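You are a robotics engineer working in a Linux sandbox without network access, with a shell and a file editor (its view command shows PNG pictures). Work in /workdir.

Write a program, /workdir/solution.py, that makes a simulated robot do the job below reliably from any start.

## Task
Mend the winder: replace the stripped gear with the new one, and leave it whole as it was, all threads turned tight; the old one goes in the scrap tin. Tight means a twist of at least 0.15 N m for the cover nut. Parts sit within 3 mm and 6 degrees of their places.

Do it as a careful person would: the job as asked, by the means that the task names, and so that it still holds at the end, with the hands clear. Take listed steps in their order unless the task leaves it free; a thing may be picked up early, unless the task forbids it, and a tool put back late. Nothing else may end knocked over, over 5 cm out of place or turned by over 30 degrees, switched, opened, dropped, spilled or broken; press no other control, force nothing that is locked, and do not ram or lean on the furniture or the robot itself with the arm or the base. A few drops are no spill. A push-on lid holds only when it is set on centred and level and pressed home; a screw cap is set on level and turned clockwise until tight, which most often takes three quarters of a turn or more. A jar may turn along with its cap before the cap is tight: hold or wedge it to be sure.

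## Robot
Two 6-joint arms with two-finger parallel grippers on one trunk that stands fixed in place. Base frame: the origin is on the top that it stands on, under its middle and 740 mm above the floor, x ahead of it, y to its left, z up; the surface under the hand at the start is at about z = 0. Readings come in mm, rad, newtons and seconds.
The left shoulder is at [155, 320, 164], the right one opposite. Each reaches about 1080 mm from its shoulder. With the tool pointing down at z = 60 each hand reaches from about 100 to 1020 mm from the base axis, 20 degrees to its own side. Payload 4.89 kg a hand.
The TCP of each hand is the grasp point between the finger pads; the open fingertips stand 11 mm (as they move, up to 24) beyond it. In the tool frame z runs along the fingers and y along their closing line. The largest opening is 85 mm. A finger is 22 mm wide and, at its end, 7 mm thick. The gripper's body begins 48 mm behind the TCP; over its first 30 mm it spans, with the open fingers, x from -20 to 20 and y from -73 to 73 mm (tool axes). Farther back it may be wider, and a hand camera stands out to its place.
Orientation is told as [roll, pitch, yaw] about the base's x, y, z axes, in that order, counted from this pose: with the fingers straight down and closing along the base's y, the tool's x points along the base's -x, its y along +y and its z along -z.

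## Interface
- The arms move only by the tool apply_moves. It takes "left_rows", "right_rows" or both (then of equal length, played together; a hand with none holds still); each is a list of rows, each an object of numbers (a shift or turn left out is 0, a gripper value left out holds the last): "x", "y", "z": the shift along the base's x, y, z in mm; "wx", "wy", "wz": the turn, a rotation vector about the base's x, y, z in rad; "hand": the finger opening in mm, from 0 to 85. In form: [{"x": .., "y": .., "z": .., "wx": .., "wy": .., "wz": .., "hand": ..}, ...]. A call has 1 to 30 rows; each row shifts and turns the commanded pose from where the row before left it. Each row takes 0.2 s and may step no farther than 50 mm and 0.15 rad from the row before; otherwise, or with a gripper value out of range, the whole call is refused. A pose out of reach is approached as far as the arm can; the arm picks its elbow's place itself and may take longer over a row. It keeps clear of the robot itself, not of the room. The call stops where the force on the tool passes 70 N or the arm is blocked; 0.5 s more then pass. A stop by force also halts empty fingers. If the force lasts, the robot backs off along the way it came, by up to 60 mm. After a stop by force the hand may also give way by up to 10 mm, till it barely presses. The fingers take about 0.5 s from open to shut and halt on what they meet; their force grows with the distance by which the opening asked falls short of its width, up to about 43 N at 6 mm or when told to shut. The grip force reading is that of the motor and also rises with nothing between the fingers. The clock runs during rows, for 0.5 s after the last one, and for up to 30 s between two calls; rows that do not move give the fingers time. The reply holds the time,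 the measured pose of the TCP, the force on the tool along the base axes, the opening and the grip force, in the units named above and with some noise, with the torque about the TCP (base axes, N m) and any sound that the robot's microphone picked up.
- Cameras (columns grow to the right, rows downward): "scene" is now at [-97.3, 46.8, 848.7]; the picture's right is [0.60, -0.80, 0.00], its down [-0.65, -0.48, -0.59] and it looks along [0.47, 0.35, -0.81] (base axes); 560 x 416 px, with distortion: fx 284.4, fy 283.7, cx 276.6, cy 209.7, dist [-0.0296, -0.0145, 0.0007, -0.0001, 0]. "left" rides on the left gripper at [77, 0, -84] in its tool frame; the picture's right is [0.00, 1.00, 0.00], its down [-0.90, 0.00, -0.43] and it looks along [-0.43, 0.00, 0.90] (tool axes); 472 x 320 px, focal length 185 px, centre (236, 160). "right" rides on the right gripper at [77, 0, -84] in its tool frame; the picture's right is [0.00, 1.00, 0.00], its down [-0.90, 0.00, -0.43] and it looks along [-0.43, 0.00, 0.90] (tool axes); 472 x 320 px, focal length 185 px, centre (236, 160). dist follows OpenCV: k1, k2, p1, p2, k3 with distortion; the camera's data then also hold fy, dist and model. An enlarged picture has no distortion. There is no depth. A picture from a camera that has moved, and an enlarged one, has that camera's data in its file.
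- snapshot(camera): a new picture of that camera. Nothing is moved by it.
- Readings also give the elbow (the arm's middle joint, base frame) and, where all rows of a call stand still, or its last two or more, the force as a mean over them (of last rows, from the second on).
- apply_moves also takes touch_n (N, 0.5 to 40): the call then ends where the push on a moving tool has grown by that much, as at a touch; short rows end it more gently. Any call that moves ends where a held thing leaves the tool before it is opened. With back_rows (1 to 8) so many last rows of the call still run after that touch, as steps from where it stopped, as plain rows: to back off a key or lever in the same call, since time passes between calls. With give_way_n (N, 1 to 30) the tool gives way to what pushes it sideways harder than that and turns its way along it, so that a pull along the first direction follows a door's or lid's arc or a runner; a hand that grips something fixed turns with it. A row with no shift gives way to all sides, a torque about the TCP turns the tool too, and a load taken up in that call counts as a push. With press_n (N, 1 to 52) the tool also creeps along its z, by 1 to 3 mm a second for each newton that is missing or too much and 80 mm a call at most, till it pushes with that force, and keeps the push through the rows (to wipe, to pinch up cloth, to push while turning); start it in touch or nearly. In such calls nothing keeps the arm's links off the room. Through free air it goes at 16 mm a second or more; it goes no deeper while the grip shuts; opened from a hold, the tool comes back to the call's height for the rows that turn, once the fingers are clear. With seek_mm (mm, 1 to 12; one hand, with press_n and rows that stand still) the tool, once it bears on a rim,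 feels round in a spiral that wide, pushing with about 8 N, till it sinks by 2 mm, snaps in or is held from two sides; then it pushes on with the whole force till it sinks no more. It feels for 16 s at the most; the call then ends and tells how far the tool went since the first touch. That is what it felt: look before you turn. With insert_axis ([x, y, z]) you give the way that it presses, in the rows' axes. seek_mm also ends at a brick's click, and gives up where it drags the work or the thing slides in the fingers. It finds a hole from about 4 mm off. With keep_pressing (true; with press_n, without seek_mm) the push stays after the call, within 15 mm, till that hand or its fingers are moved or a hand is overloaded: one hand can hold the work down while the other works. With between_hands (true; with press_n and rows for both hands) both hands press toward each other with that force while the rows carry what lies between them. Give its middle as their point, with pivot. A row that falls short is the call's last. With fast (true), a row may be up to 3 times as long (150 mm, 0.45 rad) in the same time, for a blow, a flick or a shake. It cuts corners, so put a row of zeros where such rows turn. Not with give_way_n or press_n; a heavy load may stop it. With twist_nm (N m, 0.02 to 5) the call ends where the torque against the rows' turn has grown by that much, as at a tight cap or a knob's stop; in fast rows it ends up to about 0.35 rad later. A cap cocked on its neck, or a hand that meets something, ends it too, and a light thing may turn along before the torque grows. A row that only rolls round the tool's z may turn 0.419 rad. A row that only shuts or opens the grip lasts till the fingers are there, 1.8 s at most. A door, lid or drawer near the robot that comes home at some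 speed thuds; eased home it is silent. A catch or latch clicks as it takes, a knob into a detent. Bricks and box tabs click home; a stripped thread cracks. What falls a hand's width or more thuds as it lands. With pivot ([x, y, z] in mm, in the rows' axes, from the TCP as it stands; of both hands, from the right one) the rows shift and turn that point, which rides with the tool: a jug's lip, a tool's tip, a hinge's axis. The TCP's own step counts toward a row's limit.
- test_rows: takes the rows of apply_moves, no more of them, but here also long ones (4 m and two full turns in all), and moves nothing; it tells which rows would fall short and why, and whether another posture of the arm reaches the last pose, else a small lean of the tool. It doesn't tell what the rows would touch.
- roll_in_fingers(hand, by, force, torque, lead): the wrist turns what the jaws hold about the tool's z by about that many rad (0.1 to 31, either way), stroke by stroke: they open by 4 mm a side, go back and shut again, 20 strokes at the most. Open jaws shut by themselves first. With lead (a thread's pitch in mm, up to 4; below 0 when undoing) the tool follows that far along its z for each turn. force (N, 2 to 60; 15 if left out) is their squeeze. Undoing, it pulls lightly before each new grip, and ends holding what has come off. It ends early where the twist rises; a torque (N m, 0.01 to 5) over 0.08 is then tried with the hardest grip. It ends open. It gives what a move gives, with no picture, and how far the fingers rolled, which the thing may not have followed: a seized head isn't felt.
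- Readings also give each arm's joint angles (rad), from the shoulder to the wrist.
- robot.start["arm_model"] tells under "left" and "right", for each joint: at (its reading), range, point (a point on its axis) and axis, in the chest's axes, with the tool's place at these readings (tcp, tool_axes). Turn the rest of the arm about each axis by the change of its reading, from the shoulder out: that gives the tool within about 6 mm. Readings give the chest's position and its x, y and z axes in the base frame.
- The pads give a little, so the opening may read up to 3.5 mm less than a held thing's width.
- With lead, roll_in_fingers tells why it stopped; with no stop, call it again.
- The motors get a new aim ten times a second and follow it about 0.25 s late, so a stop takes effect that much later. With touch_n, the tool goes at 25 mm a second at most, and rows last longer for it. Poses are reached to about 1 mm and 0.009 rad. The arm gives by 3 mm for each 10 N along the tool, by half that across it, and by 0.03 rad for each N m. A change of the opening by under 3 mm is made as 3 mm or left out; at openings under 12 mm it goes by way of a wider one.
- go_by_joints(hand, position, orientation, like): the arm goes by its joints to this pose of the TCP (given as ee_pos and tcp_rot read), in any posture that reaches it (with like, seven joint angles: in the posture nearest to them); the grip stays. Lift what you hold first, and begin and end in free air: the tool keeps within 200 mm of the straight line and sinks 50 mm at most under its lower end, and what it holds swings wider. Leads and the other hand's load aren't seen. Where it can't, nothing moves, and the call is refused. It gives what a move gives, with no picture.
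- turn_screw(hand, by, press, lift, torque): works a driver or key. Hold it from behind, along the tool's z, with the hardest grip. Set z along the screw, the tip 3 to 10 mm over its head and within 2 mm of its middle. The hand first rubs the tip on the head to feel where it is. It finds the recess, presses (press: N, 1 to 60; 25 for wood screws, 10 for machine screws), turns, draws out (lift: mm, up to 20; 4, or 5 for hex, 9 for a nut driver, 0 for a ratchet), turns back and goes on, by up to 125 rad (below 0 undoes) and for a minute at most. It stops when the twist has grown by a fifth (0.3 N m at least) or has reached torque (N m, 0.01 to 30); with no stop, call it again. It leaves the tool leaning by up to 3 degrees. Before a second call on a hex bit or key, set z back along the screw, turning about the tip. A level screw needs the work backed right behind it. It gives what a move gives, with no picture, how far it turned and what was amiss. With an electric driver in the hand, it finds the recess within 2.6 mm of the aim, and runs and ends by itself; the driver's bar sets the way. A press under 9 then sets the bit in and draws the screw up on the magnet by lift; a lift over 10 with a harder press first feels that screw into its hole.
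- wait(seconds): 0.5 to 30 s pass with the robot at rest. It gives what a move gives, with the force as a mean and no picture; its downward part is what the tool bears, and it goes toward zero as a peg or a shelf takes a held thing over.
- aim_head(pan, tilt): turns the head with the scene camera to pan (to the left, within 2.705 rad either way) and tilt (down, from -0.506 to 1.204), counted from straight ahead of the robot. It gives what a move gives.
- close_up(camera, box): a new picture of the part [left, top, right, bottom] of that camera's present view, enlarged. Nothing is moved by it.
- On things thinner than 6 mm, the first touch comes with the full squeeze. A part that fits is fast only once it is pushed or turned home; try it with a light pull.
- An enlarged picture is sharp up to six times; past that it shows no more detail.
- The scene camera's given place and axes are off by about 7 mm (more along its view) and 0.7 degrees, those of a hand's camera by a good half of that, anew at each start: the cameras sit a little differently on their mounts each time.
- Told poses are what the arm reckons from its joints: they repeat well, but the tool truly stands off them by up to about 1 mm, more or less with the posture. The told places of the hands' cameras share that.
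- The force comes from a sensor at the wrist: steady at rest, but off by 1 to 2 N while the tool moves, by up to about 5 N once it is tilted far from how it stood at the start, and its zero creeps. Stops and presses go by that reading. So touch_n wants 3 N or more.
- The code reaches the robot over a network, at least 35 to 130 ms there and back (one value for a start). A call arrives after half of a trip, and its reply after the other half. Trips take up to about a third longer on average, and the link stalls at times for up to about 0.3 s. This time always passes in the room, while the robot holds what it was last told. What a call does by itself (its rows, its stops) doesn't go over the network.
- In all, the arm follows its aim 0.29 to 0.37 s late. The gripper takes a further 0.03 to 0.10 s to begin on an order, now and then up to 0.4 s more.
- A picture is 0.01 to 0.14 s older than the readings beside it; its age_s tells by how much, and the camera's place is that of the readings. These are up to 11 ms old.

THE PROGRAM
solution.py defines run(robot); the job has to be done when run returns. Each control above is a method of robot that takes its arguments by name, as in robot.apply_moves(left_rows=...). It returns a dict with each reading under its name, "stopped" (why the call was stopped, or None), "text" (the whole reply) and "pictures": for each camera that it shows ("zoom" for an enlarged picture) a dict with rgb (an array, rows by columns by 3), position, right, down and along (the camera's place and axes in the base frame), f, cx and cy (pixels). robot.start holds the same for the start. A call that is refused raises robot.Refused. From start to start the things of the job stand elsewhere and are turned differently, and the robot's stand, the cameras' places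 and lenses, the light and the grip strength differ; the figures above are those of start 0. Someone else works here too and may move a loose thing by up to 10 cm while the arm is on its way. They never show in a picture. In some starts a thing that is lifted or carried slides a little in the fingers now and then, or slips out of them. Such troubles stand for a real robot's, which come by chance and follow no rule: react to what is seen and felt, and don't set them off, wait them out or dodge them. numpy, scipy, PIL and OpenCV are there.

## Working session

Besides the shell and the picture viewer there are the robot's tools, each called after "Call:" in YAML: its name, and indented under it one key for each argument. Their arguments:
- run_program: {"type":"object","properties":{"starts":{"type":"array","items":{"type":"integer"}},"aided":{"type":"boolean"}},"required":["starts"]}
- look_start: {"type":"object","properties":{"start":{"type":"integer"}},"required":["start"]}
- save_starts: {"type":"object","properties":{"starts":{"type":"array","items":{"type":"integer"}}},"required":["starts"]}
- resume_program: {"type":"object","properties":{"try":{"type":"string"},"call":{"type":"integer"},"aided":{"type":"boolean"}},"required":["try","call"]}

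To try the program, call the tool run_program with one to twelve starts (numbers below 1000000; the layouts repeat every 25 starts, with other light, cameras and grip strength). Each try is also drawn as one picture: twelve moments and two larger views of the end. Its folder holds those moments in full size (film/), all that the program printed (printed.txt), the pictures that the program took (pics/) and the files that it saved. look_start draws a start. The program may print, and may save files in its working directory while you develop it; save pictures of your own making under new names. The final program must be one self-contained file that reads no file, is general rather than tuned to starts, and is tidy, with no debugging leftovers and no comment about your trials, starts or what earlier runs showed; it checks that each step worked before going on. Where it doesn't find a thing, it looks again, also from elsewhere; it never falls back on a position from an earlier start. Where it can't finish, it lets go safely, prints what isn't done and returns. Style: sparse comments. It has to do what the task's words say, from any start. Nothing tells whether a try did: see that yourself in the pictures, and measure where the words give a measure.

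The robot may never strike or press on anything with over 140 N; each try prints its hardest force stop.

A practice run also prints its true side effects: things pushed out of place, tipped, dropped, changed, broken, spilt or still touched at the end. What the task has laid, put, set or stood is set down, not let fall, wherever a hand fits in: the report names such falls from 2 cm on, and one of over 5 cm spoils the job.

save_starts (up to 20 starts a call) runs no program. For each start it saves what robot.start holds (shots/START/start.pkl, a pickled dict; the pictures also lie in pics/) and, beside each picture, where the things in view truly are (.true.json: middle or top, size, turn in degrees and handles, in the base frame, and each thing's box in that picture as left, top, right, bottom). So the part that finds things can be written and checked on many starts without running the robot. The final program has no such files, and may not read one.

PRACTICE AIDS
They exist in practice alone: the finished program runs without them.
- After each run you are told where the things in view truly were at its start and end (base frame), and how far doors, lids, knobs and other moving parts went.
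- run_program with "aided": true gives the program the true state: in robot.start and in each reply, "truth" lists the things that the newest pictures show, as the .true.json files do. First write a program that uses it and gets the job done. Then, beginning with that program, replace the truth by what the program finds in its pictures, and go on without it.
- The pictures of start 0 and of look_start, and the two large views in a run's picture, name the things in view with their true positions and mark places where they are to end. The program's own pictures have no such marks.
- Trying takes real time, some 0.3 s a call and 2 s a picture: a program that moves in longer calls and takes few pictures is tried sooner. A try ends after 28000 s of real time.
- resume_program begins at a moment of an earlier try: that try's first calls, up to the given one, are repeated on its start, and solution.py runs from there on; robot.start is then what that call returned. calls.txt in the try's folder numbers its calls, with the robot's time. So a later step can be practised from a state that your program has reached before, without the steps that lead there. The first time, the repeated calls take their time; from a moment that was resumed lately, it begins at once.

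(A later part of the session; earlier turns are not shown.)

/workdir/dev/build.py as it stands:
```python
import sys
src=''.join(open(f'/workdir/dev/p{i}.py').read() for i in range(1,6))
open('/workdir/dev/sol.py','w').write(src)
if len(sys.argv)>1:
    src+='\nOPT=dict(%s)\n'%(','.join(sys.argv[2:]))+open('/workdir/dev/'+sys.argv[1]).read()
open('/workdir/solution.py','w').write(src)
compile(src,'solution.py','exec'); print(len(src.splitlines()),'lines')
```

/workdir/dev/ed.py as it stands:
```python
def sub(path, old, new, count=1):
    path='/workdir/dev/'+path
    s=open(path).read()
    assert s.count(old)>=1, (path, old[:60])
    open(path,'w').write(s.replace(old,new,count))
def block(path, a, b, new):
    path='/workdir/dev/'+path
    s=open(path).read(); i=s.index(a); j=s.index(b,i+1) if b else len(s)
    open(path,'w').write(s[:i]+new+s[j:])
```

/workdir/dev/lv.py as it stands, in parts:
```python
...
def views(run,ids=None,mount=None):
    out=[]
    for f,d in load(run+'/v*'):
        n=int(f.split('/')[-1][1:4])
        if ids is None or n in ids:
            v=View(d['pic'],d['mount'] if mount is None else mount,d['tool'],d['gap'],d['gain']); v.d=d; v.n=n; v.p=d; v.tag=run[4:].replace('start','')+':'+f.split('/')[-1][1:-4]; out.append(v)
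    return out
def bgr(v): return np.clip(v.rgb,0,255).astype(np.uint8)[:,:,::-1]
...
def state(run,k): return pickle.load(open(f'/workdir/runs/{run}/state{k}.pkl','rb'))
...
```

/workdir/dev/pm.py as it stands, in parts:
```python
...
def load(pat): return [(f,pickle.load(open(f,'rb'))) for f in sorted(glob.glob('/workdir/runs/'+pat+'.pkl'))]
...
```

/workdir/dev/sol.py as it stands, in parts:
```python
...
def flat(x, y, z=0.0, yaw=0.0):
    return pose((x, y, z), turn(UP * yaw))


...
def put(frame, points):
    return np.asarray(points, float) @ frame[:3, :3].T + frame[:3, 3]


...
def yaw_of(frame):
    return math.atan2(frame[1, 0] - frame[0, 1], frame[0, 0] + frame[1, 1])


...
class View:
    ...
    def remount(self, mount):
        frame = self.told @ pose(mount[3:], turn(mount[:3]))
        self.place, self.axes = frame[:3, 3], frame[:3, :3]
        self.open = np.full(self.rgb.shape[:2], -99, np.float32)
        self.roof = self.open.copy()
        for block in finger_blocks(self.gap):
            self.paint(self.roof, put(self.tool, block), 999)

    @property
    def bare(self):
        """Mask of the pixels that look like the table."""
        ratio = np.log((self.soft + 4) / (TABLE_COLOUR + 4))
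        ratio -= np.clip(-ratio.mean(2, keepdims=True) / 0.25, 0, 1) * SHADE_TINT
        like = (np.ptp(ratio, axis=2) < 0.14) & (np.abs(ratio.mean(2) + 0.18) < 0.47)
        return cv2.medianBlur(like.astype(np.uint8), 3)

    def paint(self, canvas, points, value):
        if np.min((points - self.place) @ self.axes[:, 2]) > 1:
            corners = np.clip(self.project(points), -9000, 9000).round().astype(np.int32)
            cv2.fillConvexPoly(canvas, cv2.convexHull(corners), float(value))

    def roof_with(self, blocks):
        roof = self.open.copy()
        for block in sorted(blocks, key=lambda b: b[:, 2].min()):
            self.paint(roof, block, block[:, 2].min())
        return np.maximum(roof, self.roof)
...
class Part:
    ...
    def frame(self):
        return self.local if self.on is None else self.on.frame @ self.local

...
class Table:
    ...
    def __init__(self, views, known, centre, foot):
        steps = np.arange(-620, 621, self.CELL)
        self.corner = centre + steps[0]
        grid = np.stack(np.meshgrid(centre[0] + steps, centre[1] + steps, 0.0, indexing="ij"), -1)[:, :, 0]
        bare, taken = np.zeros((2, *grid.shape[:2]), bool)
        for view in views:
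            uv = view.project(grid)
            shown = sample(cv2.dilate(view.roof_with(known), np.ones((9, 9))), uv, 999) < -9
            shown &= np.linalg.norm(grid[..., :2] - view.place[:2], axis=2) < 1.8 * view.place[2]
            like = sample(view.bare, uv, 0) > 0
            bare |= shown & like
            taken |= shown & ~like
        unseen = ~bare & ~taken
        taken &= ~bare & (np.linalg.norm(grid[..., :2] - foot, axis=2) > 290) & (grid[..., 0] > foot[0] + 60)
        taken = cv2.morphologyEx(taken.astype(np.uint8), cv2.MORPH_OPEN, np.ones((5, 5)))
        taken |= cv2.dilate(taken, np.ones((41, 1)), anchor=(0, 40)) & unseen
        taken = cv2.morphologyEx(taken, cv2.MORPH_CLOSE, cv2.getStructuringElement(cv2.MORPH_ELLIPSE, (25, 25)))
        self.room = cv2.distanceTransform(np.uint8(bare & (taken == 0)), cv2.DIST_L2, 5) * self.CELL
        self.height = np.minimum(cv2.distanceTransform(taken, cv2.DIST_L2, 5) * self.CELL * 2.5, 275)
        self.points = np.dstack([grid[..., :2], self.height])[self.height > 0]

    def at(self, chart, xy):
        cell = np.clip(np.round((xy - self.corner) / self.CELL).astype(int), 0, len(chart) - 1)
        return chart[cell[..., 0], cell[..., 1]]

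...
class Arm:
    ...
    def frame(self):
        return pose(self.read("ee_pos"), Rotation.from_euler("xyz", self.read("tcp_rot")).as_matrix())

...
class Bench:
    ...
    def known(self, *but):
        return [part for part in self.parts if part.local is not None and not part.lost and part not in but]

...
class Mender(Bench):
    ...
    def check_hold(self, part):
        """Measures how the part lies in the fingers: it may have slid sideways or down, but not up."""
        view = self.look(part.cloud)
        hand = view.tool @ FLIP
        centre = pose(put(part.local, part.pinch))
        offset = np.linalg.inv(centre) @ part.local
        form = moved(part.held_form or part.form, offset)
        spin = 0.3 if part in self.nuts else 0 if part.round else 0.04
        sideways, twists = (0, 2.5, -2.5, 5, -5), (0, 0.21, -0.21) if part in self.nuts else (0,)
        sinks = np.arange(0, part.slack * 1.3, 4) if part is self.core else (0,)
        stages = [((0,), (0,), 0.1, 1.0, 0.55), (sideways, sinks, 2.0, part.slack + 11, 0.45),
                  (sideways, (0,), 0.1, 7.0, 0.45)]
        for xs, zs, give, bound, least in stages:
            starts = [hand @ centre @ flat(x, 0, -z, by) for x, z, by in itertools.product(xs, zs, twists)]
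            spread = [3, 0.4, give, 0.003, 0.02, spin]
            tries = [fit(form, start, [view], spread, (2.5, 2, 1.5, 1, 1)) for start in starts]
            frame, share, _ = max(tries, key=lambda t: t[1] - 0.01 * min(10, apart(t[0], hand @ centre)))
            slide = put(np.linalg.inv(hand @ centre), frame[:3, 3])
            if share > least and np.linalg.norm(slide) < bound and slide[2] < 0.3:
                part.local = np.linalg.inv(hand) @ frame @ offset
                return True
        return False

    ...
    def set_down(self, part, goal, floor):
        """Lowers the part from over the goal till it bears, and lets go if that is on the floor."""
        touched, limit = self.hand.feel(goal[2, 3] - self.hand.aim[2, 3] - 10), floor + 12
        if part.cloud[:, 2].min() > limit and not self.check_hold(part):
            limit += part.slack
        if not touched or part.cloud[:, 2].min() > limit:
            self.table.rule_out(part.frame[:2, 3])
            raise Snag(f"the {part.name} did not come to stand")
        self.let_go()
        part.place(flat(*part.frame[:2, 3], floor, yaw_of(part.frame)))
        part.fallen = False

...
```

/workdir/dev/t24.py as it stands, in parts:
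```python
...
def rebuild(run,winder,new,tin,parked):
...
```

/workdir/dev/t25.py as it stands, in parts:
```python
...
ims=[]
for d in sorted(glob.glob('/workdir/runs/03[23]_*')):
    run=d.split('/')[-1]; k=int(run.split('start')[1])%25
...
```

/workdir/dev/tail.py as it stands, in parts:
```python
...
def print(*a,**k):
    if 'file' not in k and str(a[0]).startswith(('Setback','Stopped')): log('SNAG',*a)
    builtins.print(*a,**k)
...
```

```bash
cd /workdir/runs/034_start136; grep -n "SNAG\|STEP\|ROOMY\|FARPARK" log.txt | cut -c1-150; awk '/STEP 1 /,/STEP 2 /' log.txt | sed -n 22,120p | cut -c1-210
```

```text
1:   0.0 c0 STEP 0 survey real 0
22:  17.5 c16 STEP 1 clear_away real 64
63:  59.0 c44 SNAG Setback: the core did not come to stand.
75:  71.4 c52 SNAG Setback: the core did not come to stand.
87:  83.9 c60 SNAG Setback: the core did not come to stand.
99:  96.7 c68 SNAG Setback: the core did not come to stand.
111: 109.5 c76 SNAG Setback: the core did not come to stand.
114: 112.6 c78 SNAG Setback: the core left the fingers.
139: 141.5 c99 STEP 2 clear_away real 568
194: 223.5 c137 STEP 3 clear_away real 988
248: 300.6 c174 STEP 4 clear_away real 1354
272: 312.3 c186 FARPARK [(np.float64(11.30381923325193), array([ 451.  , -190.02])), (np.float64(13.520027076731772), array([ 371.  , -250.02]))]
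283: 324.4 c193 STEP 5 scrap real 1443
323: 354.8 c218 STEP 6 lay_in real 1554
359: 379.6 c239 STEP 7 lay_in real 1637
402: 414.8 c267 STEP 8 screw_on real 1757
479: 513.7 c321 STEP 9 screw_on real 2273
493: 521.2 c328 SNAG Setback: the fingers met something over the nut.
588: 655.4 c397 STEP 10 push_core_on real 2958
629: 693.8 c423 STEP 11 inspect real 3112
  38.5 c29       mv r 4  p [310.5, 230.7, 100.5] [0.719, 0.002, 0.002] F [0.0, -0.9, -0.7] Mz 0.02 g 0.0  
  40.4 c30       mv r 5 {'touch_n': 5} p [310.5, 230.6, 87.2] [0.719, 0.002, 0.002] F [-0.1, -0.5, 0.0] Mz -0.01 g 0.0  row 5 (right hand): the force on the tool changed by as much as  
  41.6 c31       mv r 2  p [310.5, 230.4, 87.0] [0.726, 0.0, 0.002] F [-1.5, -2.1, 9.6] Mz -0.03 g 0.0  
  42.8 c32       mv l 2  p [310.6, 289.7, 104.1] [0.005, 0.0, -1.569] F [0.6, -0.5, -9.5] Mz 0.0 g 33.1  
  44.0 c33       mv l 2  p [310.7, 289.9, 111.7] [0.002, 0.0, -1.569] F [0.0, -0.2, -1.0] Mz -0.02 g 33.1  ['heard: pop']
  45.1 c34       mv r 1  p [310.3, 230.5, 99.7] [0.719, -0.004, 0.002] F [0.4, -0.7, -1.1] Mz 0.02 g 0.0  
  46.9 c35       mv r 5  p [310.7, 170.4, 167.3] [0.719, -0.004, 0.002] F [0.0, -0.9, -1.0] Mz 0.0 g 0.0  
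  50.5 c37       mv r 13  p [379.7, -339.8, 340.4] [0.0, -0.007, 0.0] F [-0.2, 0.1, 0.1] Mz -0.02 g 0.0  
  50.5 c37   < pull_core     
  52.1 c38       mv l 4 {'touch_n': 8} p [311.1, 289.7, 126.9] [0.002, 0.0, -1.569] F [-0.4, -0.5, -1.0] Mz -0.02 g 33.1  
  52.1 c38   < take core  at [310.6 290.3  75.7] y0 t0 ERR [ 0.6  0.3 23.7] true y0 t0  
  52.1 c38   > park core
  52.1 c39     view 13
  52.1 c39     < check_hold core True at [310.8 289.8  75.7] y0 t0 ERR [-0.2 -0.3 -0.3] true y0 t1 [(0.74, 0.51)] d [0.59 0.21 0.  ] [ 0.   0.2 -0. ]
  56.8 c41       mv l 16  p [131.1, 130.7, 96.2] [0.002, -0.002, -1.569] F [-0.4, -0.1, 0.4] Mz 0.02 g 29.6  
  57.9 c42       mv l 8 {'touch_n': 4.0} p [131.0, 130.7, 96.2] [0.003, -0.002, -1.569] F [-0.5, -0.2, 0.6] Mz 0.02 g 29.6  row 2 (left hand): the force on the tool changed by as much as w 
  57.9 c42   > set_down core
  59.0 c43       mv l 14 {'touch_n': 4.0} p [131.0, 130.7, 96.2] [0.003, -0.002, -1.569] F [-0.2, -0.6, 0.8] Mz 0.02 g 29.6  row 2 (left hand): the force on the tool changed by as much as w 
  59.0 c44     view 14
  59.0 c44     < check_hold core False at [130.7 130.7  45. ] y0 t0 ERR [-0.3  0.6 45. ] true y-3 t0 [(0.54, 0.58), (0.44, 0.58), (0.44, 0.58)] d [0. 0. 0.] [0. 0. 0.]
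  59.0 c44 SNAG Setback: the core did not come to stand.
  60.8 c45       mv l 2  p [131.0, 130.7, 96.2] [0.003, -0.002, -1.569] F [-0.4, -1.0, 0.4] Mz 0.01 g 29.6  
  65.6 c46       mv l 20 {'touch_n': 10} p [130.6, 130.6, 176.3] [0.002, -0.002, -1.569] F [-0.2, -0.4, -0.3] Mz -0.01 g 29.6  
  65.6 c46   > park core
  65.6 c47     view 15
  65.6 c47     < check_hold core False at [130.3 130.6 125.1] y0 t0 ERR [ 0.3  0.5 45.1] true y-3 t0 [(0.63, 0.58), (0.62, 0.58), (0.4, 0.58)] d [0. 0. 0.] [0. 0. 0.]
  69.3 c49       mv l 9  p [150.8, 30.2, 96.2] [0.003, 0.0, -1.569] F [-0.7, 0.8, 2.1] Mz 0.02 g 29.6  
  70.3 c50       mv l 8 {'touch_n': 4.0} p [150.8, 30.2, 96.3] [0.003, -0.002, -1.569] F [-0.3, -0.4, 1.0] Mz -0.01 g 29.6  row 2 (left hand): the force on the tool changed by as much as w 
  70.3 c50   > set_down core
  71.4 c51       mv l 14 {'touch_n': 4.0} p [150.8, 30.2, 96.3] [0.003, -0.002, -1.569] F [-0.5, -0.4, 0.6] Mz 0.0 g 29.6  row 2 (left hand): the force on the tool changed by as much as w 
  71.4 c52     view 16
  71.4 c52     < check_hold core False at [150.5  30.2  45.1] y0 t0 ERR [ 0.5  0.1 45.1] true y-3 t0 [(0.56, 0.58), (0.44, 0.58), (0.44, 0.58)] d [0. 0. 0.] [0. 0. 0.]
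  71.4 c52 SNAG Setback: the core did not come to stand.
  73.3 c53       mv l 2  p [150.8, 30.2, 96.3] [0.003, -0.002, -1.569] F [-0.1, -0.2, 0.4] Mz -0.01 g 29.6  
  78.1 c54       mv l 20 {'touch_n': 10} p [150.2, 30.7, 176.0] [0.002, -0.002, -1.569] F [0.0, 0.2, -0.3] Mz -0.02 g 29.6  
  78.1 c54   > park core
  78.1 c55     view 17
  78.1 c55     < check_hold core False at [149.9  30.7 124.8] y0 t0 ERR [-0.1  0.6 44.8] true y-3 t0 [(0.54, 0.58), (0.38, 0.58), (0.38, 0.58)] d [0. 0. 0.] [0. 0. 0.]
  81.7 c57       mv l 8  p [190.7, -29.4, 96.3] [0.002, -0.002, -1.569] F [-0.6, 0.2, 1.5] Mz 0.01 g 29.6  
  82.8 c58       mv l 8 {'touch_n': 4.0} p [190.6, -29.4, 96.3] [0.002, -0.002, -1.569] F [-0.7, -0.4, 0.7] Mz 0.0 g 29.6  row 2 (left hand): the force on the tool changed by as much as w 
  82.8 c58   > set_down core
  83.9 c59       mv l 14 {'touch_n': 4.0} p [190.6, -29.4, 96.3] [0.003, -0.002, -1.569] F [-0.4, -0.2, 0.3] Mz 0.01 g 29.6  row 2 (left hand): the force on the tool changed by as much as w 
  83.9 c60     view 18
  83.9 c60     < check_hold core False at [190.3 -29.4  45.1] y0 t0 ERR [ 0.3  0.5 45.1] true y-3 t0 [(0.54, 0.58), (0.44, 0.58), (0.44, 0.58)] d [0. 0. 0.] [0. 0. 0.]
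  83.9 c60 SNAG Setback: the core did not come to stand.
  85.8 c61       mv l 2  p [190.6, -29.4, 96.3] [0.002, -0.002, -1.569] F [-0.3, 0.0, 0.3] Mz 0.0 g 29.6  
  90.6 c62       mv l 20 {'touch_n': 10} p [190.6, -29.5, 176.3] [0.002, -0.002, -1.569] F [-0.1, -0.5, -0.7] Mz -0.02 g 29.6  
  90.6 c62   > park core
  90.6 c63     view 19
  90.6 c63     < check_hold core False at [190.3 -29.5 125.1] y0 t0 ERR [ 0.3  0.4 45.1] true y-3 t0 [(0.5, 0.58), (0.4, 0.58), (0.4, 0.58)] d [0. 0. 0.] [0. 0. 0.]
  94.5 c65       mv l 8  p [231.9, -89.7, 96.3] [0.002, -0.002, -1.569] F [-0.8, 0.1, 1.4] Mz 0.01 g 29.6  
  95.6 c66       mv l 8 {'touch_n': 4.0} p [231.8, -89.7, 96.3] [0.003, -0.002, -1.569] F [0.0, -0.2, 0.8] Mz 0.0 g 29.6  row 2 (left hand): the force on the tool changed by as much as w 
  95.6 c66   > set_down core
  96.7 c67       mv l 14 {'touch_n': 4.0} p [231.8, -89.7, 96.3] [0.003, -0.002, -1.569] F [0.0, -0.2, 0.8] Mz 0.01 g 29.6  row 2 (left hand): the force on the tool changed by as much as w 
  96.7 c68     view 20
  96.7 c68     < check_hold core False at [231.5 -89.7  45.1] y0 t0 ERR [ 0.5  0.2 45.1] true y-3 t0 [(0.54, 0.58), (0.44, 0.58), (0.44, 0.58)] d [0. 0. 0.] [0. 0. 0.]
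  96.7 c68 SNAG Setback: the core did not come to stand.
  98.8 c69       mv l 2  p [231.8, -89.7, 96.3] [0.003, -0.002, -1.569] F [0.2, -0.1, 0.0] Mz 0.01 g 29.6  
 103.6 c70       mv l 20 {'touch_n': 10} p [231.6, -89.9, 176.3] [0.002, -0.002, -1.569] F [-0.2, -0.2, -0.9] Mz -0.02 g 29.6  
 103.6 c70   > park core
 103.6 c71     view 21
 103.6 c71     < check_hold core False at [231.3 -89.9 125.1] y0 t0 ERR [ 0.3  0.  45.1] true y-3 t0 [(0.58, 0.58), (0.42, 0.58), (0.4, 0.58)] d [0. 0. 0.] [0. 0. 0.]
 107.2 c73       mv l 8  p [270.6, -150.0, 96.7] [-0.004, -0.007, -1.569] F [-0.6, -0.2, 2.0] Mz 0.02 g 29.6  
 108.4 c74       mv l 8 {'touch_n': 4.0} p [270.5, -150.3, 96.7] [-0.004, -0.009, -1.569] F [-0.5, -0.8, 0.9] Mz -0.01 g 29.3  row 2 (left hand): the force on the tool changed by as much as w 
 108.4 c74   > set_down core
 109.5 c75       mv l 14 {'touch_n': 4.0} p [270.9, -150.3, 99.9] [-0.002, -0.012, -1.567] F [-0.3, -2.1, 6.2] Mz 0.02 g 24.9  row 2 (left hand): the force on the tool changed by as much as w 
 109.5 c76     view 22
 109.5 c76     < check_hold core False at [ 270.4 -150.9   48.7] y0 t1 ERR [ 0.5  0.5 48.7] true y-4 t0 [(0.38, 0.56), (0.38, 0.56), (0.36, 0.56)] d [0. 0. 0.] [0. 0. 0.]
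 109.5 c76 SNAG Setback: the core did not come to stand.
 111.6 c77       mv l 2  p [270.9, -150.4, 100.8] [-0.002, -0.009, -1.565] F [0.0, -1.6, 7.5] Mz 0.02 g 23.5  
 112.6 c78       mv l 20 {'touch_n': 10} p [270.5, -149.4, 103.0] [-0.004, -0.007, -1.567] F [-0.3, -0.3, 0.1] Mz 0.0 g 0.0  row 2 (left hand): the held thing left the tool; the commanded p 
 112.6 c78 SNAG Setback: the core left the fingers.
 113.8 c79       mv l 2  p [270.7, -149.5, 103.7] [-0.004, -0.007, -1.565] F [-0.3, -0.5, -0.3] Mz 0.0 g 0.0  
 115.4 c80       mv l 1  p [270.7, -149.5, 103.6] [-0.004, -0.007, -1.565] F [-0.4, -0.4, -0.3] Mz 0.0 g 40.0  
 120.2 c81       mv l 20 {'touch_n': 10} p [270.5, -149.3, 182.9] [-0.004, -0.007, -1.565] F [0.1, -0.5, -0.7] Mz -0.01 g 40.0  
 120.2 c81   > locate core
 120.2 c81   > hunt core
 122.3 c83       mv l 5  p [310.3, -81.5, 200.4] [0.0, -0.004, -2.103] F [-0.3, -0.6, 0.1] Mz 0.0 g 84.7  
 122.3 c84     view 23
 126.8 c86       mv l 16  p [189.4, -148.9, 200.1] [0.0, 0.002, 0.004] F [-0.1, 0.1, 0.2] Mz 0.0 g 84.7  
 126.8 c87     view 24
 130.4 c89       mv l 12  p [354.2, -207.2, 200.4] [0.004, 0.002, 1.499] F [-0.7, -0.2, 0.3] Mz 0.0 g 84.7  
 130.4 c90     view 25
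 130.4 c90     < sight winder False at [310.6 250.3   0. ] y0 t0 [(0.47, 0.38)] 
 130.4 c90       sil 2 0.89 [ 263. -153.   38.] t0 n 3
 130.4 c90   > examine core
 133.5 c92       mv l 3  p [327.8, -178.0, 168.7] [0.002, 0.002, 1.497] F [-0.2, -0.8, 0.0] Mz 0.01 g 84.7  
 133.5 c93     view 26
 137.1 c95       mv l 12  p [222.4, -152.0, 168.4] [0.0, 0.0, -0.003] F [0.0, -0.6, 0.2] Mz 0.0 g 84.7  
 137.1 c96     view 27
 141.5 c98       mv l 16  p [283.6, -117.8, 168.3] [-0.005, -0.002, -2.101] F [-0.1, -0.3, -0.2] Mz -0.02 g 84.7  
 141.5 c99     view 28
 141.5 c99       sil 3 0.93 [ 263. -152.   38.] t0 n 3
 141.5 c99   < examine core True at [ 263.2 -152.1    0. ] y0 t0 ERR [ 1.2 -0.1  0. ] true y-4 t0  
 141.5 c99   < hunt core True at [ 263.2 -152.1    0. ] y0 t0 ERR [ 1.2 -0.1  0. ] true y-4 t0  
 141.5 c99   < locate core  at [ 263.2 -152.1    0. ] y0 t0 ERR [ 1.2 -0.1  0. ] true y-4 t0  
 141.5 c99 STEP 2 clear_away real 568
```

```bash
cd /workdir/runs/034_start136; sed -n 139,194p log.txt | grep -v "mv l 14 \|mv l 15 \|mv l 16 " | tail -14 | cut -c1-210; echo ...; sed -n 479,545p log.txt | cut -c1-210
```

```text
 213.0 c129   > park nut
 213.0 c130     view 33
 213.0 c130     < check_hold nut True at [363.2 250.7  67.3] y-166 t0 ERR [ 0.3  0.7 -0.7] true y193 t0 [(0.78, 0.59), (0.77, 0.58), (0.76, 0.61)] d [ 1.61 -0.16 -0.01] [-0.  -0.3 16.5]
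 217.5 c132       mv l 12  p [452.1, 369.4, 55.1] [-0.002, 0.004, 2.782] F [-0.3, -0.1, -0.1] Mz 0.02 g 26.7  
 218.9 c133       mv l 3 {'touch_n': 4.0} p [451.9, 369.6, 46.0] [-0.002, 0.004, 2.782] F [-0.4, -0.3, 0.3] Mz 0.0 g 26.7  
 218.9 c133   > set_down nut
 220.9 c134       mv l 7 {'touch_n': 4.0} p [452.0, 369.5, 28.8] [0.0, 0.004, 2.782] F [-0.3, -0.5, 0.9] Mz 0.01 g 26.7  row 7 (left hand): the force on the tool changed by as much as w 
 222.1 c135       mv l 1  p [452.0, 369.5, 28.7] [0.0, 0.004, 2.782] F [0.2, -0.2, 0.0] Mz 0.01 g 40.9  
 223.5 c136       mv l 3  p [452.1, 369.5, 57.7] [-0.002, 0.004, 2.782] F [-0.2, -0.2, -0.6] Mz -0.02 g 40.9  
 223.5 c136   < set_down nut  at [451.  370.5   0. ] y-166 t0 ERR [ 88.  120.5 -68. ] true y193 t0  
 223.5 c137     view 34
 223.5 c137     < sight nut True at [451.8 369.8   0. ] y-167 t0 ERR [0.8 0.8 0. ] true y193 t0 [(0.78, 1.0)] 
 223.5 c137   < park nut  at [451.8 369.8   0. ] y-167 t0 ERR [0.8 0.8 0. ] true y193 t0  
 223.5 c137 STEP 3 clear_away real 988
...
 513.7 c321 STEP 9 screw_on real 2273
 513.7 c321   > bring nut
 513.7 c321   > take nut
 513.7 c321   > line_up nut
 516.8 c323       mv l 8  p [452.2, 370.1, 55.8] [0.0, -0.002, 2.037] F [-0.2, -0.7, 0.5] Mz 0.02 g 46.4  
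 516.8 c324     view 75
 516.8 c324     < sight nut True at [451.6 369.8   0. ] y-167 t0 ERR [0.6 0.8 0. ] true y193 t0 [(0.76, 1.0)] 
 518.0 c325       mv l 1  p [452.1, 370.0, 55.9] [0.0, -0.002, 2.037] F [-0.1, -0.3, 0.4] Mz 0.02 g 46.4  
 518.0 c326     view 76
 518.0 c326     < sight nut True at [451.6 369.7   0. ] y-167 t0 ERR [0.6 0.7 0. ] true y193 t0 [(0.76, 1.0)] 
 519.2 c327       mv l 1  p [452.1, 370.0, 55.9] [0.0, -0.002, 2.037] F [0.0, -0.5, 0.0] Mz 0.02 g 46.4  
 519.2 c327   < line_up nut  at [451.6 369.7   0. ] y-167 t0 ERR [0.6 0.7 0. ] true y193 t0  
 519.2 c327   > close_on nut
 521.2 c328       mv l 7 {'touch_n': 5} p [452.0, 370.0, 37.6] [0.0, 0.0, 2.037] F [-0.6, -0.2, -0.1] Mz -0.01 g 46.4  row 7 (left hand): the force on the tool changed by as much as w 
 521.2 c328 SNAG Setback: the fingers met something over the nut.
 522.5 c329       mv l 2  p [452.0, 370.0, 37.8] [0.0, -0.002, 2.037] F [-0.4, -0.3, -0.3] Mz -0.01 g 46.4  
 523.7 c330       mv l 1  p [452.0, 370.0, 37.7] [0.0, -0.002, 2.037] F [0.0, -0.2, 0.0] Mz -0.01 g 56.3  
 528.7 c331       mv l 20 {'touch_n': 10} p [452.0, 369.8, 117.5] [0.0, -0.002, 2.037] F [0.0, -0.1, -0.1] Mz -0.02 g 56.3  
 528.7 c331   > bring nut
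 528.7 c331   > take nut
 528.7 c331   > line_up nut
 528.7 c331   > locate nut
 528.7 c331   > hunt nut
 530.6 c333       mv l 4  p [490.8, 300.6, 199.8] [-0.002, 0.004, 2.102] F [-0.4, -0.4, 0.0] Mz -0.01 g 85.3  
 530.6 c334     view 77
 534.5 c336       mv l 13  p [381.2, 335.9, 200.1] [0.004, -0.005, 0.454] F [0.0, -0.7, -0.4] Mz -0.01 g 85.3  
 534.5 c337     view 78
 539.5 c339       mv l 19  p [492.8, 438.8, 200.2] [-0.002, -0.004, -2.103] F [-0.2, -0.7, 0.0] Mz -0.01 g 85.3  
 539.5 c340     view 79
 539.5 c340     < sight winder True at [310.8 250.2   0. ] y0 t0 ERR [0.8 0.7 0.5] true y0 t0 [(0.66, 0.52)] 
 539.5 c340       sil 2 0.76 [452. 370.  10.] t0 n 3
 539.5 c340       sil 2 0.66 [255. 251.  58.] t90 n 2
 539.5 c340       sil 2 0.39 [756. 602.  14.] t90 n 2
 539.5 c340       sil 2 0.35 [452. 478.  82.] t90 n 2
 539.5 c340       sil 2 0.34 [347. 564.  13.] t90 n 3
 539.5 c340       sil 2 0.36 [751. 595.  14.] t90 n 2
 539.5 c340   > examine nut
 552.3 c342       mv l 3  p [472.1, 405.2, 140.2] [0.004, 0.004, -2.101] F [0.2, 0.0, 0.3] Mz -0.01 g 85.3  
 552.3 c343     view 80
 556.8 c345       mv l 16  p [411.0, 369.4, 140.4] [-0.002, 0.002, 0.002] F [0.0, -0.6, -0.6] Mz -0.01 g 85.3  
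 556.8 c346     view 81
 561.2 c348       mv l 16  p [472.7, 334.2, 140.3] [0.0, 0.002, 2.101] F [-0.8, -0.2, 0.0] Mz -0.02 g 85.3  
 561.2 c349     view 82
 561.2 c349       sil 3 0.77 [451. 369.  10.] t0 n 3
 561.2 c349   < examine nut True at [451.5 369.6   0. ] y-167 t0 ERR [0.5 0.6 0. ] true y193 t0  
 561.2 c349   < hunt nut True at [451.5 369.6   0. ] y-167 t0 ERR [0.5 0.6 0. ] true y193 t0  
 561.2 c349   < locate nut  at [451.5 369.6   0. ] y-167 t0 ERR [0.5 0.6 0. ] true y193 t0  
 564.3 c351       mv l 3  p [451.6, 369.7, 56.3] [0.0, 0.002, 2.099] F [-0.2, -0.7, -0.3] Mz 0.01 g 46.4  
 564.3 c352     view 83
 564.3 c352     < sight nut True at [451.7 369.9   0. ] y-167 t0 ERR [0.7 0.9 0. ] true y193 t0 [(0.76, 1.0)] 
 565.6 c353       mv l 1  p [451.5, 369.6, 56.3] [0.0, 0.0, 2.099] F [-0.6, -0.6, -0.4] Mz 0.0 g 46.4  
 565.6 c354     view 84
 565.6 c354     < sight nut True at [451.7 369.9   0. ] y-167 t0 ERR [0.7 0.9 0. ] true y193 t0 [(0.74, 1.0)] 
 566.8 c355       mv l 1  p [451.5, 369.6, 56.3] [0.0, 0.0, 2.099] F [-0.5, -0.6, 0.1] Mz 0.01 g 46.4  
 566.8 c355   < line_up nut  at [451.7 369.9   0. ] y-167 t0 ERR [0.7 0.9 0. ] true y193 t0  
 566.8 c355   > close_on nut
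 569.0 c356       mv l 7 {'touch_n': 5} p [451.4, 369.9, 28.3] [-0.002, 0.005, 2.098] F [-0.6, 0.4, 1.0] Mz 0.0 g 46.4  
 570.2 c357       mv l 1  p [451.5, 369.9, 28.5] [-0.002, 0.003, 2.098] F [-0.7, 0.1, 3.3] Mz 0.0 g 26.7  
 570.2 c357   < close_on nut  at [451.7 369.9   0. ] y-167 t0 ERR [0.7 0.9 0. ] true y193 t0  
 572.0 c358       mv l 5 {'touch_n': 8} p [451.7, 369.6, 47.7] [-0.004, 0.003, 2.098] F [-0.5, -0.4, -0.6] Mz -0.02 g 26.7  
 572.0 c358   < take nut  at [451.9 369.5  19.2] y-167 t0 ERR [ 0.8  0.5 19.2] true y193 t0  
 575.4 c360       mv l 12  p [364.2, 250.4, 104.8] [-0.002, -0.005, 1.576] F [0.0, -0.3, 0.6] Mz 0.0 g 26.7  
 576.8 c361       mv l 3 {'touch_n': 4.0} p [364.2, 250.6, 95.8] [-0.002, -0.005, 1.576] F [0.0, -0.5, 0.3] Mz 0.01 g 26.7  
 576.8 c362     view 85
 576.8 c362     < sight winder True at [311.  249.9  -0. ] y0 t0 ERR [1.1 0.4 0.5] true y0 t0 [(0.92, 0.4)] 
 576.8 c363     view 86
 576.8 c363     < check_hold nut True at [364.2 251.3  67.3] y163 t1 ERR [0.2 0.1 0.3] true y163 t0 [(0.76, 0.59), (0.75, 0.58), (0.74, 0.6)] d [0.59 0.07 0.  ] [-0.  -0.6 -0.1]
```

```bash
cd /workdir/dev; python3 - <<'E'
from lv import *
import json
st=state('034_start136',9)
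vs=views('034_start136',[2,3,5,7,75,77,78,79])
print([t for t in vs[0].d['truth'] if t['name']=='leaflet'])
for v in vs: print(v.n,[ (t['centre'],t['yaw']) for t in v.d['truth'] if t['name']=='leaflet'])
for v in views('034_start136'):
    t=[ (t['centre'],t['yaw']) for t in v.d['truth'] if t['name']=='leaflet']
    if t: print(v.n,t[0],end=' ')
T=st['table']; h=T['height']; im=cv2.applyColorMap(np.uint8(h*255/275),cv2.COLORMAP_JET); im[h==0]=0; im[T['room']>0]=(90,90,90)
im=cv2.resize(im,None,fx=3,fy=3,interpolation=cv2.INTER_NEAREST)
P=lambda xy:tuple(int(v) for v in ((np.array(xy)-T['corner'])/5*3)[::-1])
for q in[(452,370),(496,283),(585,102)]: cv2.circle(im,P(q),3,(255,255,255),-1)
a=np.vstack([np.hstack([cv2.resize(bgr(v),(368,249)) for v in vs[i:i+2]]) for i in (0,2,5)])
cv2.imwrite('/tmp/m.png',np.hstack([im,a]))
E
```

```text
[{'name': 'leaflet', 'centre': [585.0, 102.0, 133.0], 'size': [420.0, 193.0, 265.0], 'yaw': -74.0, 'tilt': 0, 'foot_top_z': [0.0, 265.0]}]
2 [([585.0, 102.0, 133.0], -74.0)]
3 [([585.0, 102.0, 133.0], -74.0)]
5 [([585.0, 102.0, 133.0], -74.0)]
7 [([585.0, 102.0, 133.0], -74.0)]
75 [([585.0, 102.0, 133.0], -74.0)]
77 [([587.0, 101.0, 133.0], -74.0)]
78 [([587.0, 101.0, 133.0], -74.0)]
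79 [([587.0, 101.0, 133.0], -74.0)]
1 ([585.0, 102.0, 133.0], -74.0) 2 ([585.0, 102.0, 133.0], -74.0) 3 ([585.0, 102.0, 133.0], -74.0) 4 ([585.0, 102.0, 133.0], -74.0) 5 ([585.0, 102.0, 133.0], -74.0) 6 ([585.0, 102.0, 133.0], -74.0) 7 ([585.0, 102.0, 133.0], -74.0) 8 ([585.0, 102.0, 133.0], -74.0) 9 ([585.0, 102.0, 133.0], -74.0) 10 ([585.0, 102.0, 133.0], -74.0) 11 ([585.0, 102.0, 133.0], -74.0) 12 ([585.0, 102.0, 133.0], -74.0) 13 ([585.0, 102.0, 133.0], -74.0) 14 ([585.0, 102.0, 133.0], -74.0) 16 ([585.0, 102.0, 133.0], -74.0) 17 ([585.0, 102.0, 133.0], -74.0) 18 ([585.0, 102.0, 133.0], -74.0) 19 ([585.0, 102.0, 133.0], -74.0) 20 ([585.0, 102.0, 133.0], -74.0) 21 ([585.0, 102.0, 133.0], -74.0) 22 ([585.0, 102.0, 133.0], -74.0) 23 ([585.0, 102.0, 133.0], -74.0) 25 ([585.0, 102.0, 133.0], -74.0) 26 ([585.0, 102.0, 133.0], -74.0) 27 ([585.0, 102.0, 133.0], -74.0) 28 ([585.0, 102.0, 133.0], -74.0) 29 ([585.0, 102.0, 133.0], -74.0) 30 ([585.0, 102.0, 133.0], -74.0) 31 ([585.0, 102.0, 133.0], -74.0) 32 ([585.0, 102.0, 133.0], -74.0) 33 ([585.0, 102.0, 133.0], -74.0) 34 ([585.0, 102.0, 133.0], -74.0) 35 ([585.0, 102.0, 133.0], -74.0) 36 ([585.0, 102.0, 133.0], -74.0) 37 ([585.0, 102.0, 133.0], -74.0) 38 ([585.0, 102.0, 133.0], -74.0) 39 ([585.0, 102.0, 133.0], -74.0) 40 ([585.0, 102.0, 133.0], -74.0) 41 ([585.0, 102.0, 133.0], -74.0) 42 ([585.0, 102.0, 133.0], -74.0) 43 ([585.0, 102.0, 133.0], -74.0) 44 ([585.0, 102.0, 133.0], -74.0) 45 ([585.0, 102.0, 133.0], -74.0) 46 ([585.0, 102.0, 133.0], -74.0) 47 ([585.0, 102.0, 133.0], -74.0) 48 ([585.0, 102.0, 133.0], -74.0) 49 ([585.0, 102.0, 133.0], -74.0) 50 ([585.0, 102.0, 133.0], -74.0) 51 ([585.0, 102.0, 133.0], -74.0) 55 ([585.0, 102.0, 133.0], -74.0) 56 ([585.0, 102.0, 133.0], -74.0) 57 ([585.0, 102.0, 133.0], -74.0) 58 ([585.0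, 102.0, 133.0], -74.0) 59 ([585.0, 102.0, 133.0], -74.0) 60 ([585.0, 102.0, 133.0], -74.0) 61 ([585.0, 102.0, 133.0], -74.0) 62 ([585.0, 102.0, 133.0], -74.0) 63 ([585.0, 102.0, 133.0], -74.0) 64 ([585.0, 102.0, 133.0], -74.0) 65 ([585.0, 102.0, 133.0], -74.0) 66 ([585.0, 102.0, 133.0], -74.0) 67 ([585.0, 102.0, 133.0], -74.0) 68 ([585.0, 102.0, 133.0], -74.0) 69 ([585.0, 102.0, 133.0], -74.0) 70 ([585.0, 102.0, 133.0], -74.0) 71 ([585.0, 102.0, 133.0], -74.0) 72 ([585.0, 102.0, 133.0], -74.0) 73 ([585.0, 102.0, 133.0], -74.0) 74 ([585.0, 102.0, 133.0], -74.0) 75 ([585.0, 102.0, 133.0], -74.0) 76 ([585.0, 102.0, 133.0], -74.0) 77 ([587.0, 101.0, 133.0], -74.0) 78 ([587.0, 101.0, 133.0], -74.0) 79 ([587.0, 101.0, 133.0], -74.0) 80 ([587.0, 101.0, 133.0], -74.0) 81 ([587.0, 101.0, 133.0], -74.0) 82 ([587.0, 101.0, 133.0], -74.0) 83 ([587.0, 101.0, 133.0], -74.0) 84 ([587.0, 101.0, 133.0], -74.0) 85 ([589.0, 99.0, 133.0], -75.0) 86 ([589.0, 99.0, 133.0], -75.0) 87 ([589.0, 99.0, 133.0], -75.0) 88 ([589.0, 99.0, 133.0], -75.0) 89 ([589.0, 99.0, 133.0], -75.0) 90 ([589.0, 99.0, 133.0], -75.0) 91 ([589.0, 99.0, 133.0], -75.0) 92 ([589.0, 99.0, 133.0], -75.0) 93 ([589.0, 99.0, 133.0], -75.0) 94 ([589.0, 99.0, 133.0], -75.0) 95 ([589.0, 99.0, 133.0], -75.0) 96 ([589.0, 99.0, 133.0], -75.0) 97 ([589.0, 99.0, 133.0], -75.0) 98 ([589.0, 99.0, 133.0], -75.0) 99 ([589.0, 99.0, 133.0], -75.0) 100 ([589.0, 99.0, 133.0], -75.0) 101 ([589.0, 99.0, 133.0], -75.0) 102 ([589.0, 99.0, 133.0], -75.0) 
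```

View /tmp/m.png

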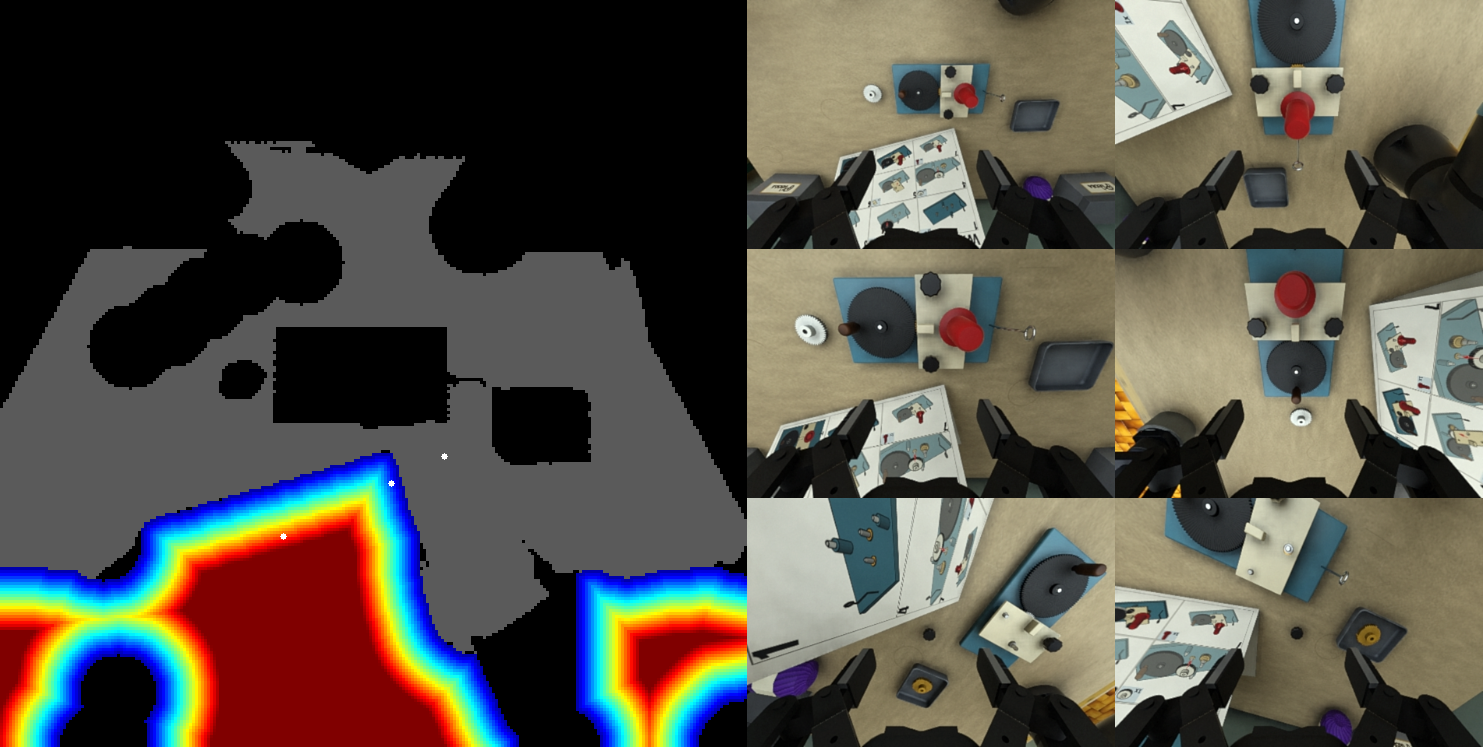

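```bash
cd /workdir/dev; python3 build.py; cp sol.py sol_old.py; python3 - <<'E'
from ed import *
sub('p2.py','''        self.height = np.minimum(cv2.distanceTransform(taken, cv2.DIST_L2, 5) * self.CELL * 2.5, 275)
''','''        behind = np.zeros(taken.shape, np.float32)
        for i in range(1, len(behind)):
            behind[i] = taken[i] * (cv2.dilate(behind[i - 1:i], np.ones((1, 3)))[0] + 1)
        # A thing is taken to rise from its outline inward, and from its front backward right out to its sides.
        inward, backward = cv2.distanceTransform(taken, cv2.DIST_L2, 5), cv2.dilate(behind, np.ones((1, 5)))
        self.height = np.minimum(np.maximum(2.5 * inward, 1.6 * backward) * self.CELL, 275)
''')
sub('p2.py','''    @property
    def slack(self):
        """How much higher it is carried, since it may sink in the fingers."""
        return 0.6 * (self.height - self.pinch[2])
''','''    @property
    def play(self):
        """How far it can sink in the fingers."""
        return self.height - self.pinch[2]

    @property
    def slack(self):
        """How much higher it is carried for that."""
        return 0.6 * self.play
''')
sub('p5.py','''"""Measures how the part lies in the fingers: it may have slid sideways or down, but not up."""''','''"""Measures how far the part has slid sideways or down in the fingers; tells whether it is still held well."""''')
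sub('p5.py','np.arange(0, part.slack * 1.3, 4)','np.arange(0, part.play, 4)')
sub('p5.py','(sideways, sinks, 2.0, part.slack + 11, 0.45)','(sideways, sinks, 2.0, part.play + 6, 0.45)')
sub('p5.py','''                part.local = np.linalg.inv(hand) @ frame @ offset
                return True
''','''                part.local = np.linalg.inv(hand) @ frame @ offset
                return slide[2] > -part.slack - 5
''')
sub('p5.py','limit += part.slack','limit += part.play')
E
python3 build.py; cp ../solution_032.py ../solution.py; ls ../shots | tr '\n' ' '; head -c 600 ../all_truth.txt
cat > t28.py <<'E'
from t24 import *
import sol_old as O, t24
states={}; leaf={}
for f in sorted(glob.glob('/workdir/runs/0[123]*/state4.pkl')):
    if f.split('/')[-2]>'018':
        st=pickle.load(open(f,'rb')); k=int(f.split('start')[1].split('/')[0])%25
        if st['parts'][-1][0] is None: states[k]=st
for f in glob.glob('/workdir/runs/0[123]*/v002*.pkl'):
    k=int(f.split('start')[1].split('/')[0])%25
    if k not in leaf:
        t=[t for t in pickle.load(open(f,'rb')).get('truth') or [] if t['name']=='leaflet']
        if t: leaf[k]=t[0]
ims=[]
for d in sorted(glob.glob('/workdir/runs/03[23]_*')):
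    run=d.split('/')[-1]; k=int(run.split('start')[1])%25
    P=states[k]['parts']; xy=lambda i:P[i][1][:2,3]
    m=rebuild(run,(*xy(0),0,yaw_of(P[0][1])),xy(3),(*xy(1),0,yaw_of(P[1][1])),[xy(5),xy(6),xy(7)])
    for p in(*m.nuts,m.core): p.on,p.local=m.winder,p.seat
    t=leaf[k]; u,w=np.meshgrid(np.linspace(0.1,1,30),np.linspace(-1,1,85))
    pts=put(flat(*t['centre'][:2],0,np.radians(t['yaw']+90)),np.dstack([(u-.5)*193,w*210,u*265]).reshape(-1,3))
    blocks=[b for p in m.known() for b in p.blocks]; out=[]
    for C,vs in((O.Table,m.views),(Table,m.views),(Table,m.views[:1])):
        T=C(vs,blocks,m.winder.frame[:2,3],m.hand.foot); ex=pts[:,2]-T.at(T.height,pts[:,:2]); out.append('%4.0f %3d'%(ex.max(),(ex>5).sum()))
        if vs is m.views: TT=T
    print(k,*out,sep=' | ',end='\n')
    h=TT.height; im=cv2.applyColorMap(np.uint8(h*255/275),cv2.COLORMAP_JET); im[h==0]=0; im[(TT.room>0)&(h==0)]=(90,90,90)
    for q in pts[(np.abs(w)==1).ravel()]: im[tuple(np.round((q[:2]-TT.corner)/5).astype(int))]=255
    ims.append(cv2.resize(im[100:230,30:220],None,fx=2,fy=2,interpolation=cv2.INTER_NEAREST))
cv2.imwrite('/tmp/m.png',np.vstack([np.hstack(ims[i:i+4]) for i in range(0,24,4)]))
E
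python3 t28.py
```

```text
1677 lines
1687 lines
0 1 10 11 12 13 14 15 16 17 18 19 2 20 21 22 23 24 3 4 5 6 7 8 9 == 0 [436.9, 591.6, 370.9] [472.1, 50.1, 290.1] [0.642, 0.937]
    ball winder [310.0, 235.0, 55.0] [271.0, 140.0, 111.0] -90.0 [0.0, 111.0]
    cover nut [256.0, 250.0, 58.0] [27.0, 26.0, 20.0] -90.0 [48.0, 68.0]
    cover nut [364.0, 250.0, 58.0] [27.0, 26.0, 20.0] -90.0 [48.0, 68.0]
    crank wheel [310.0, 170.0, 46.0] [109.0, 109.0, 52.0] -90.0 [20.0, 72.0]
    gear [363.0, 36.0, 11.0] [49.0, 49.0, 22.0] 36.0 [0.0, 22.0]
    gear cover [310.0, 267.0, 55.0] [77.0, 136.0, 23.0] -90.0 [43.0, 66.0]
    leaflet [632.0, 275.0, 133.0] [420.0, 193.0, 265.0] -92.0 [0.0, 265.0]
    practice yarn [698 |  108 136 |   -0   0 |   -0   0
2 |   37  65 |    3   0 |  -10   0
24 |   65  60 |    2   0 |  224 184
4 |  165 585 |  125  61 |  265 396
19 |  103 272 |   10   1 |  265 393
10 |  155 259 |   26  53 |   26  43
13 |  126 208 |    9   1 |  265 179
16 |  155 262 |   11   7 |   35  32
21 |  102 103 |    3   0 |  265 178
6 |   65 128 |   10  11 |  224 231
0 |  148 188 |   -5   0 |  265 485
9 |   28 139 |   19  91 |    3   0
1 |  215 429 |   92  23 |  265 467
3 |  102 135 |    2   0 |  265 296
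5 |  128 175 |   -5   0 |  216 250
7 |   80 200 |   11   6 |  265 340
11 |  127 248 |   14  12 |  166 352
12 |   71 137 |    3   0 |   -5   0
14 |  165 294 |    1   0 |   27  25
15 |   94 161 |   -5   0 |   -5   0
17 |  193 487 |    2   0 |   43  47
18 |  140 208 |   -5   0 |  265 306
20 |   57 105 |   19  14 |  191 200
23 |  202 305 |   -5   0 |  265 211
```

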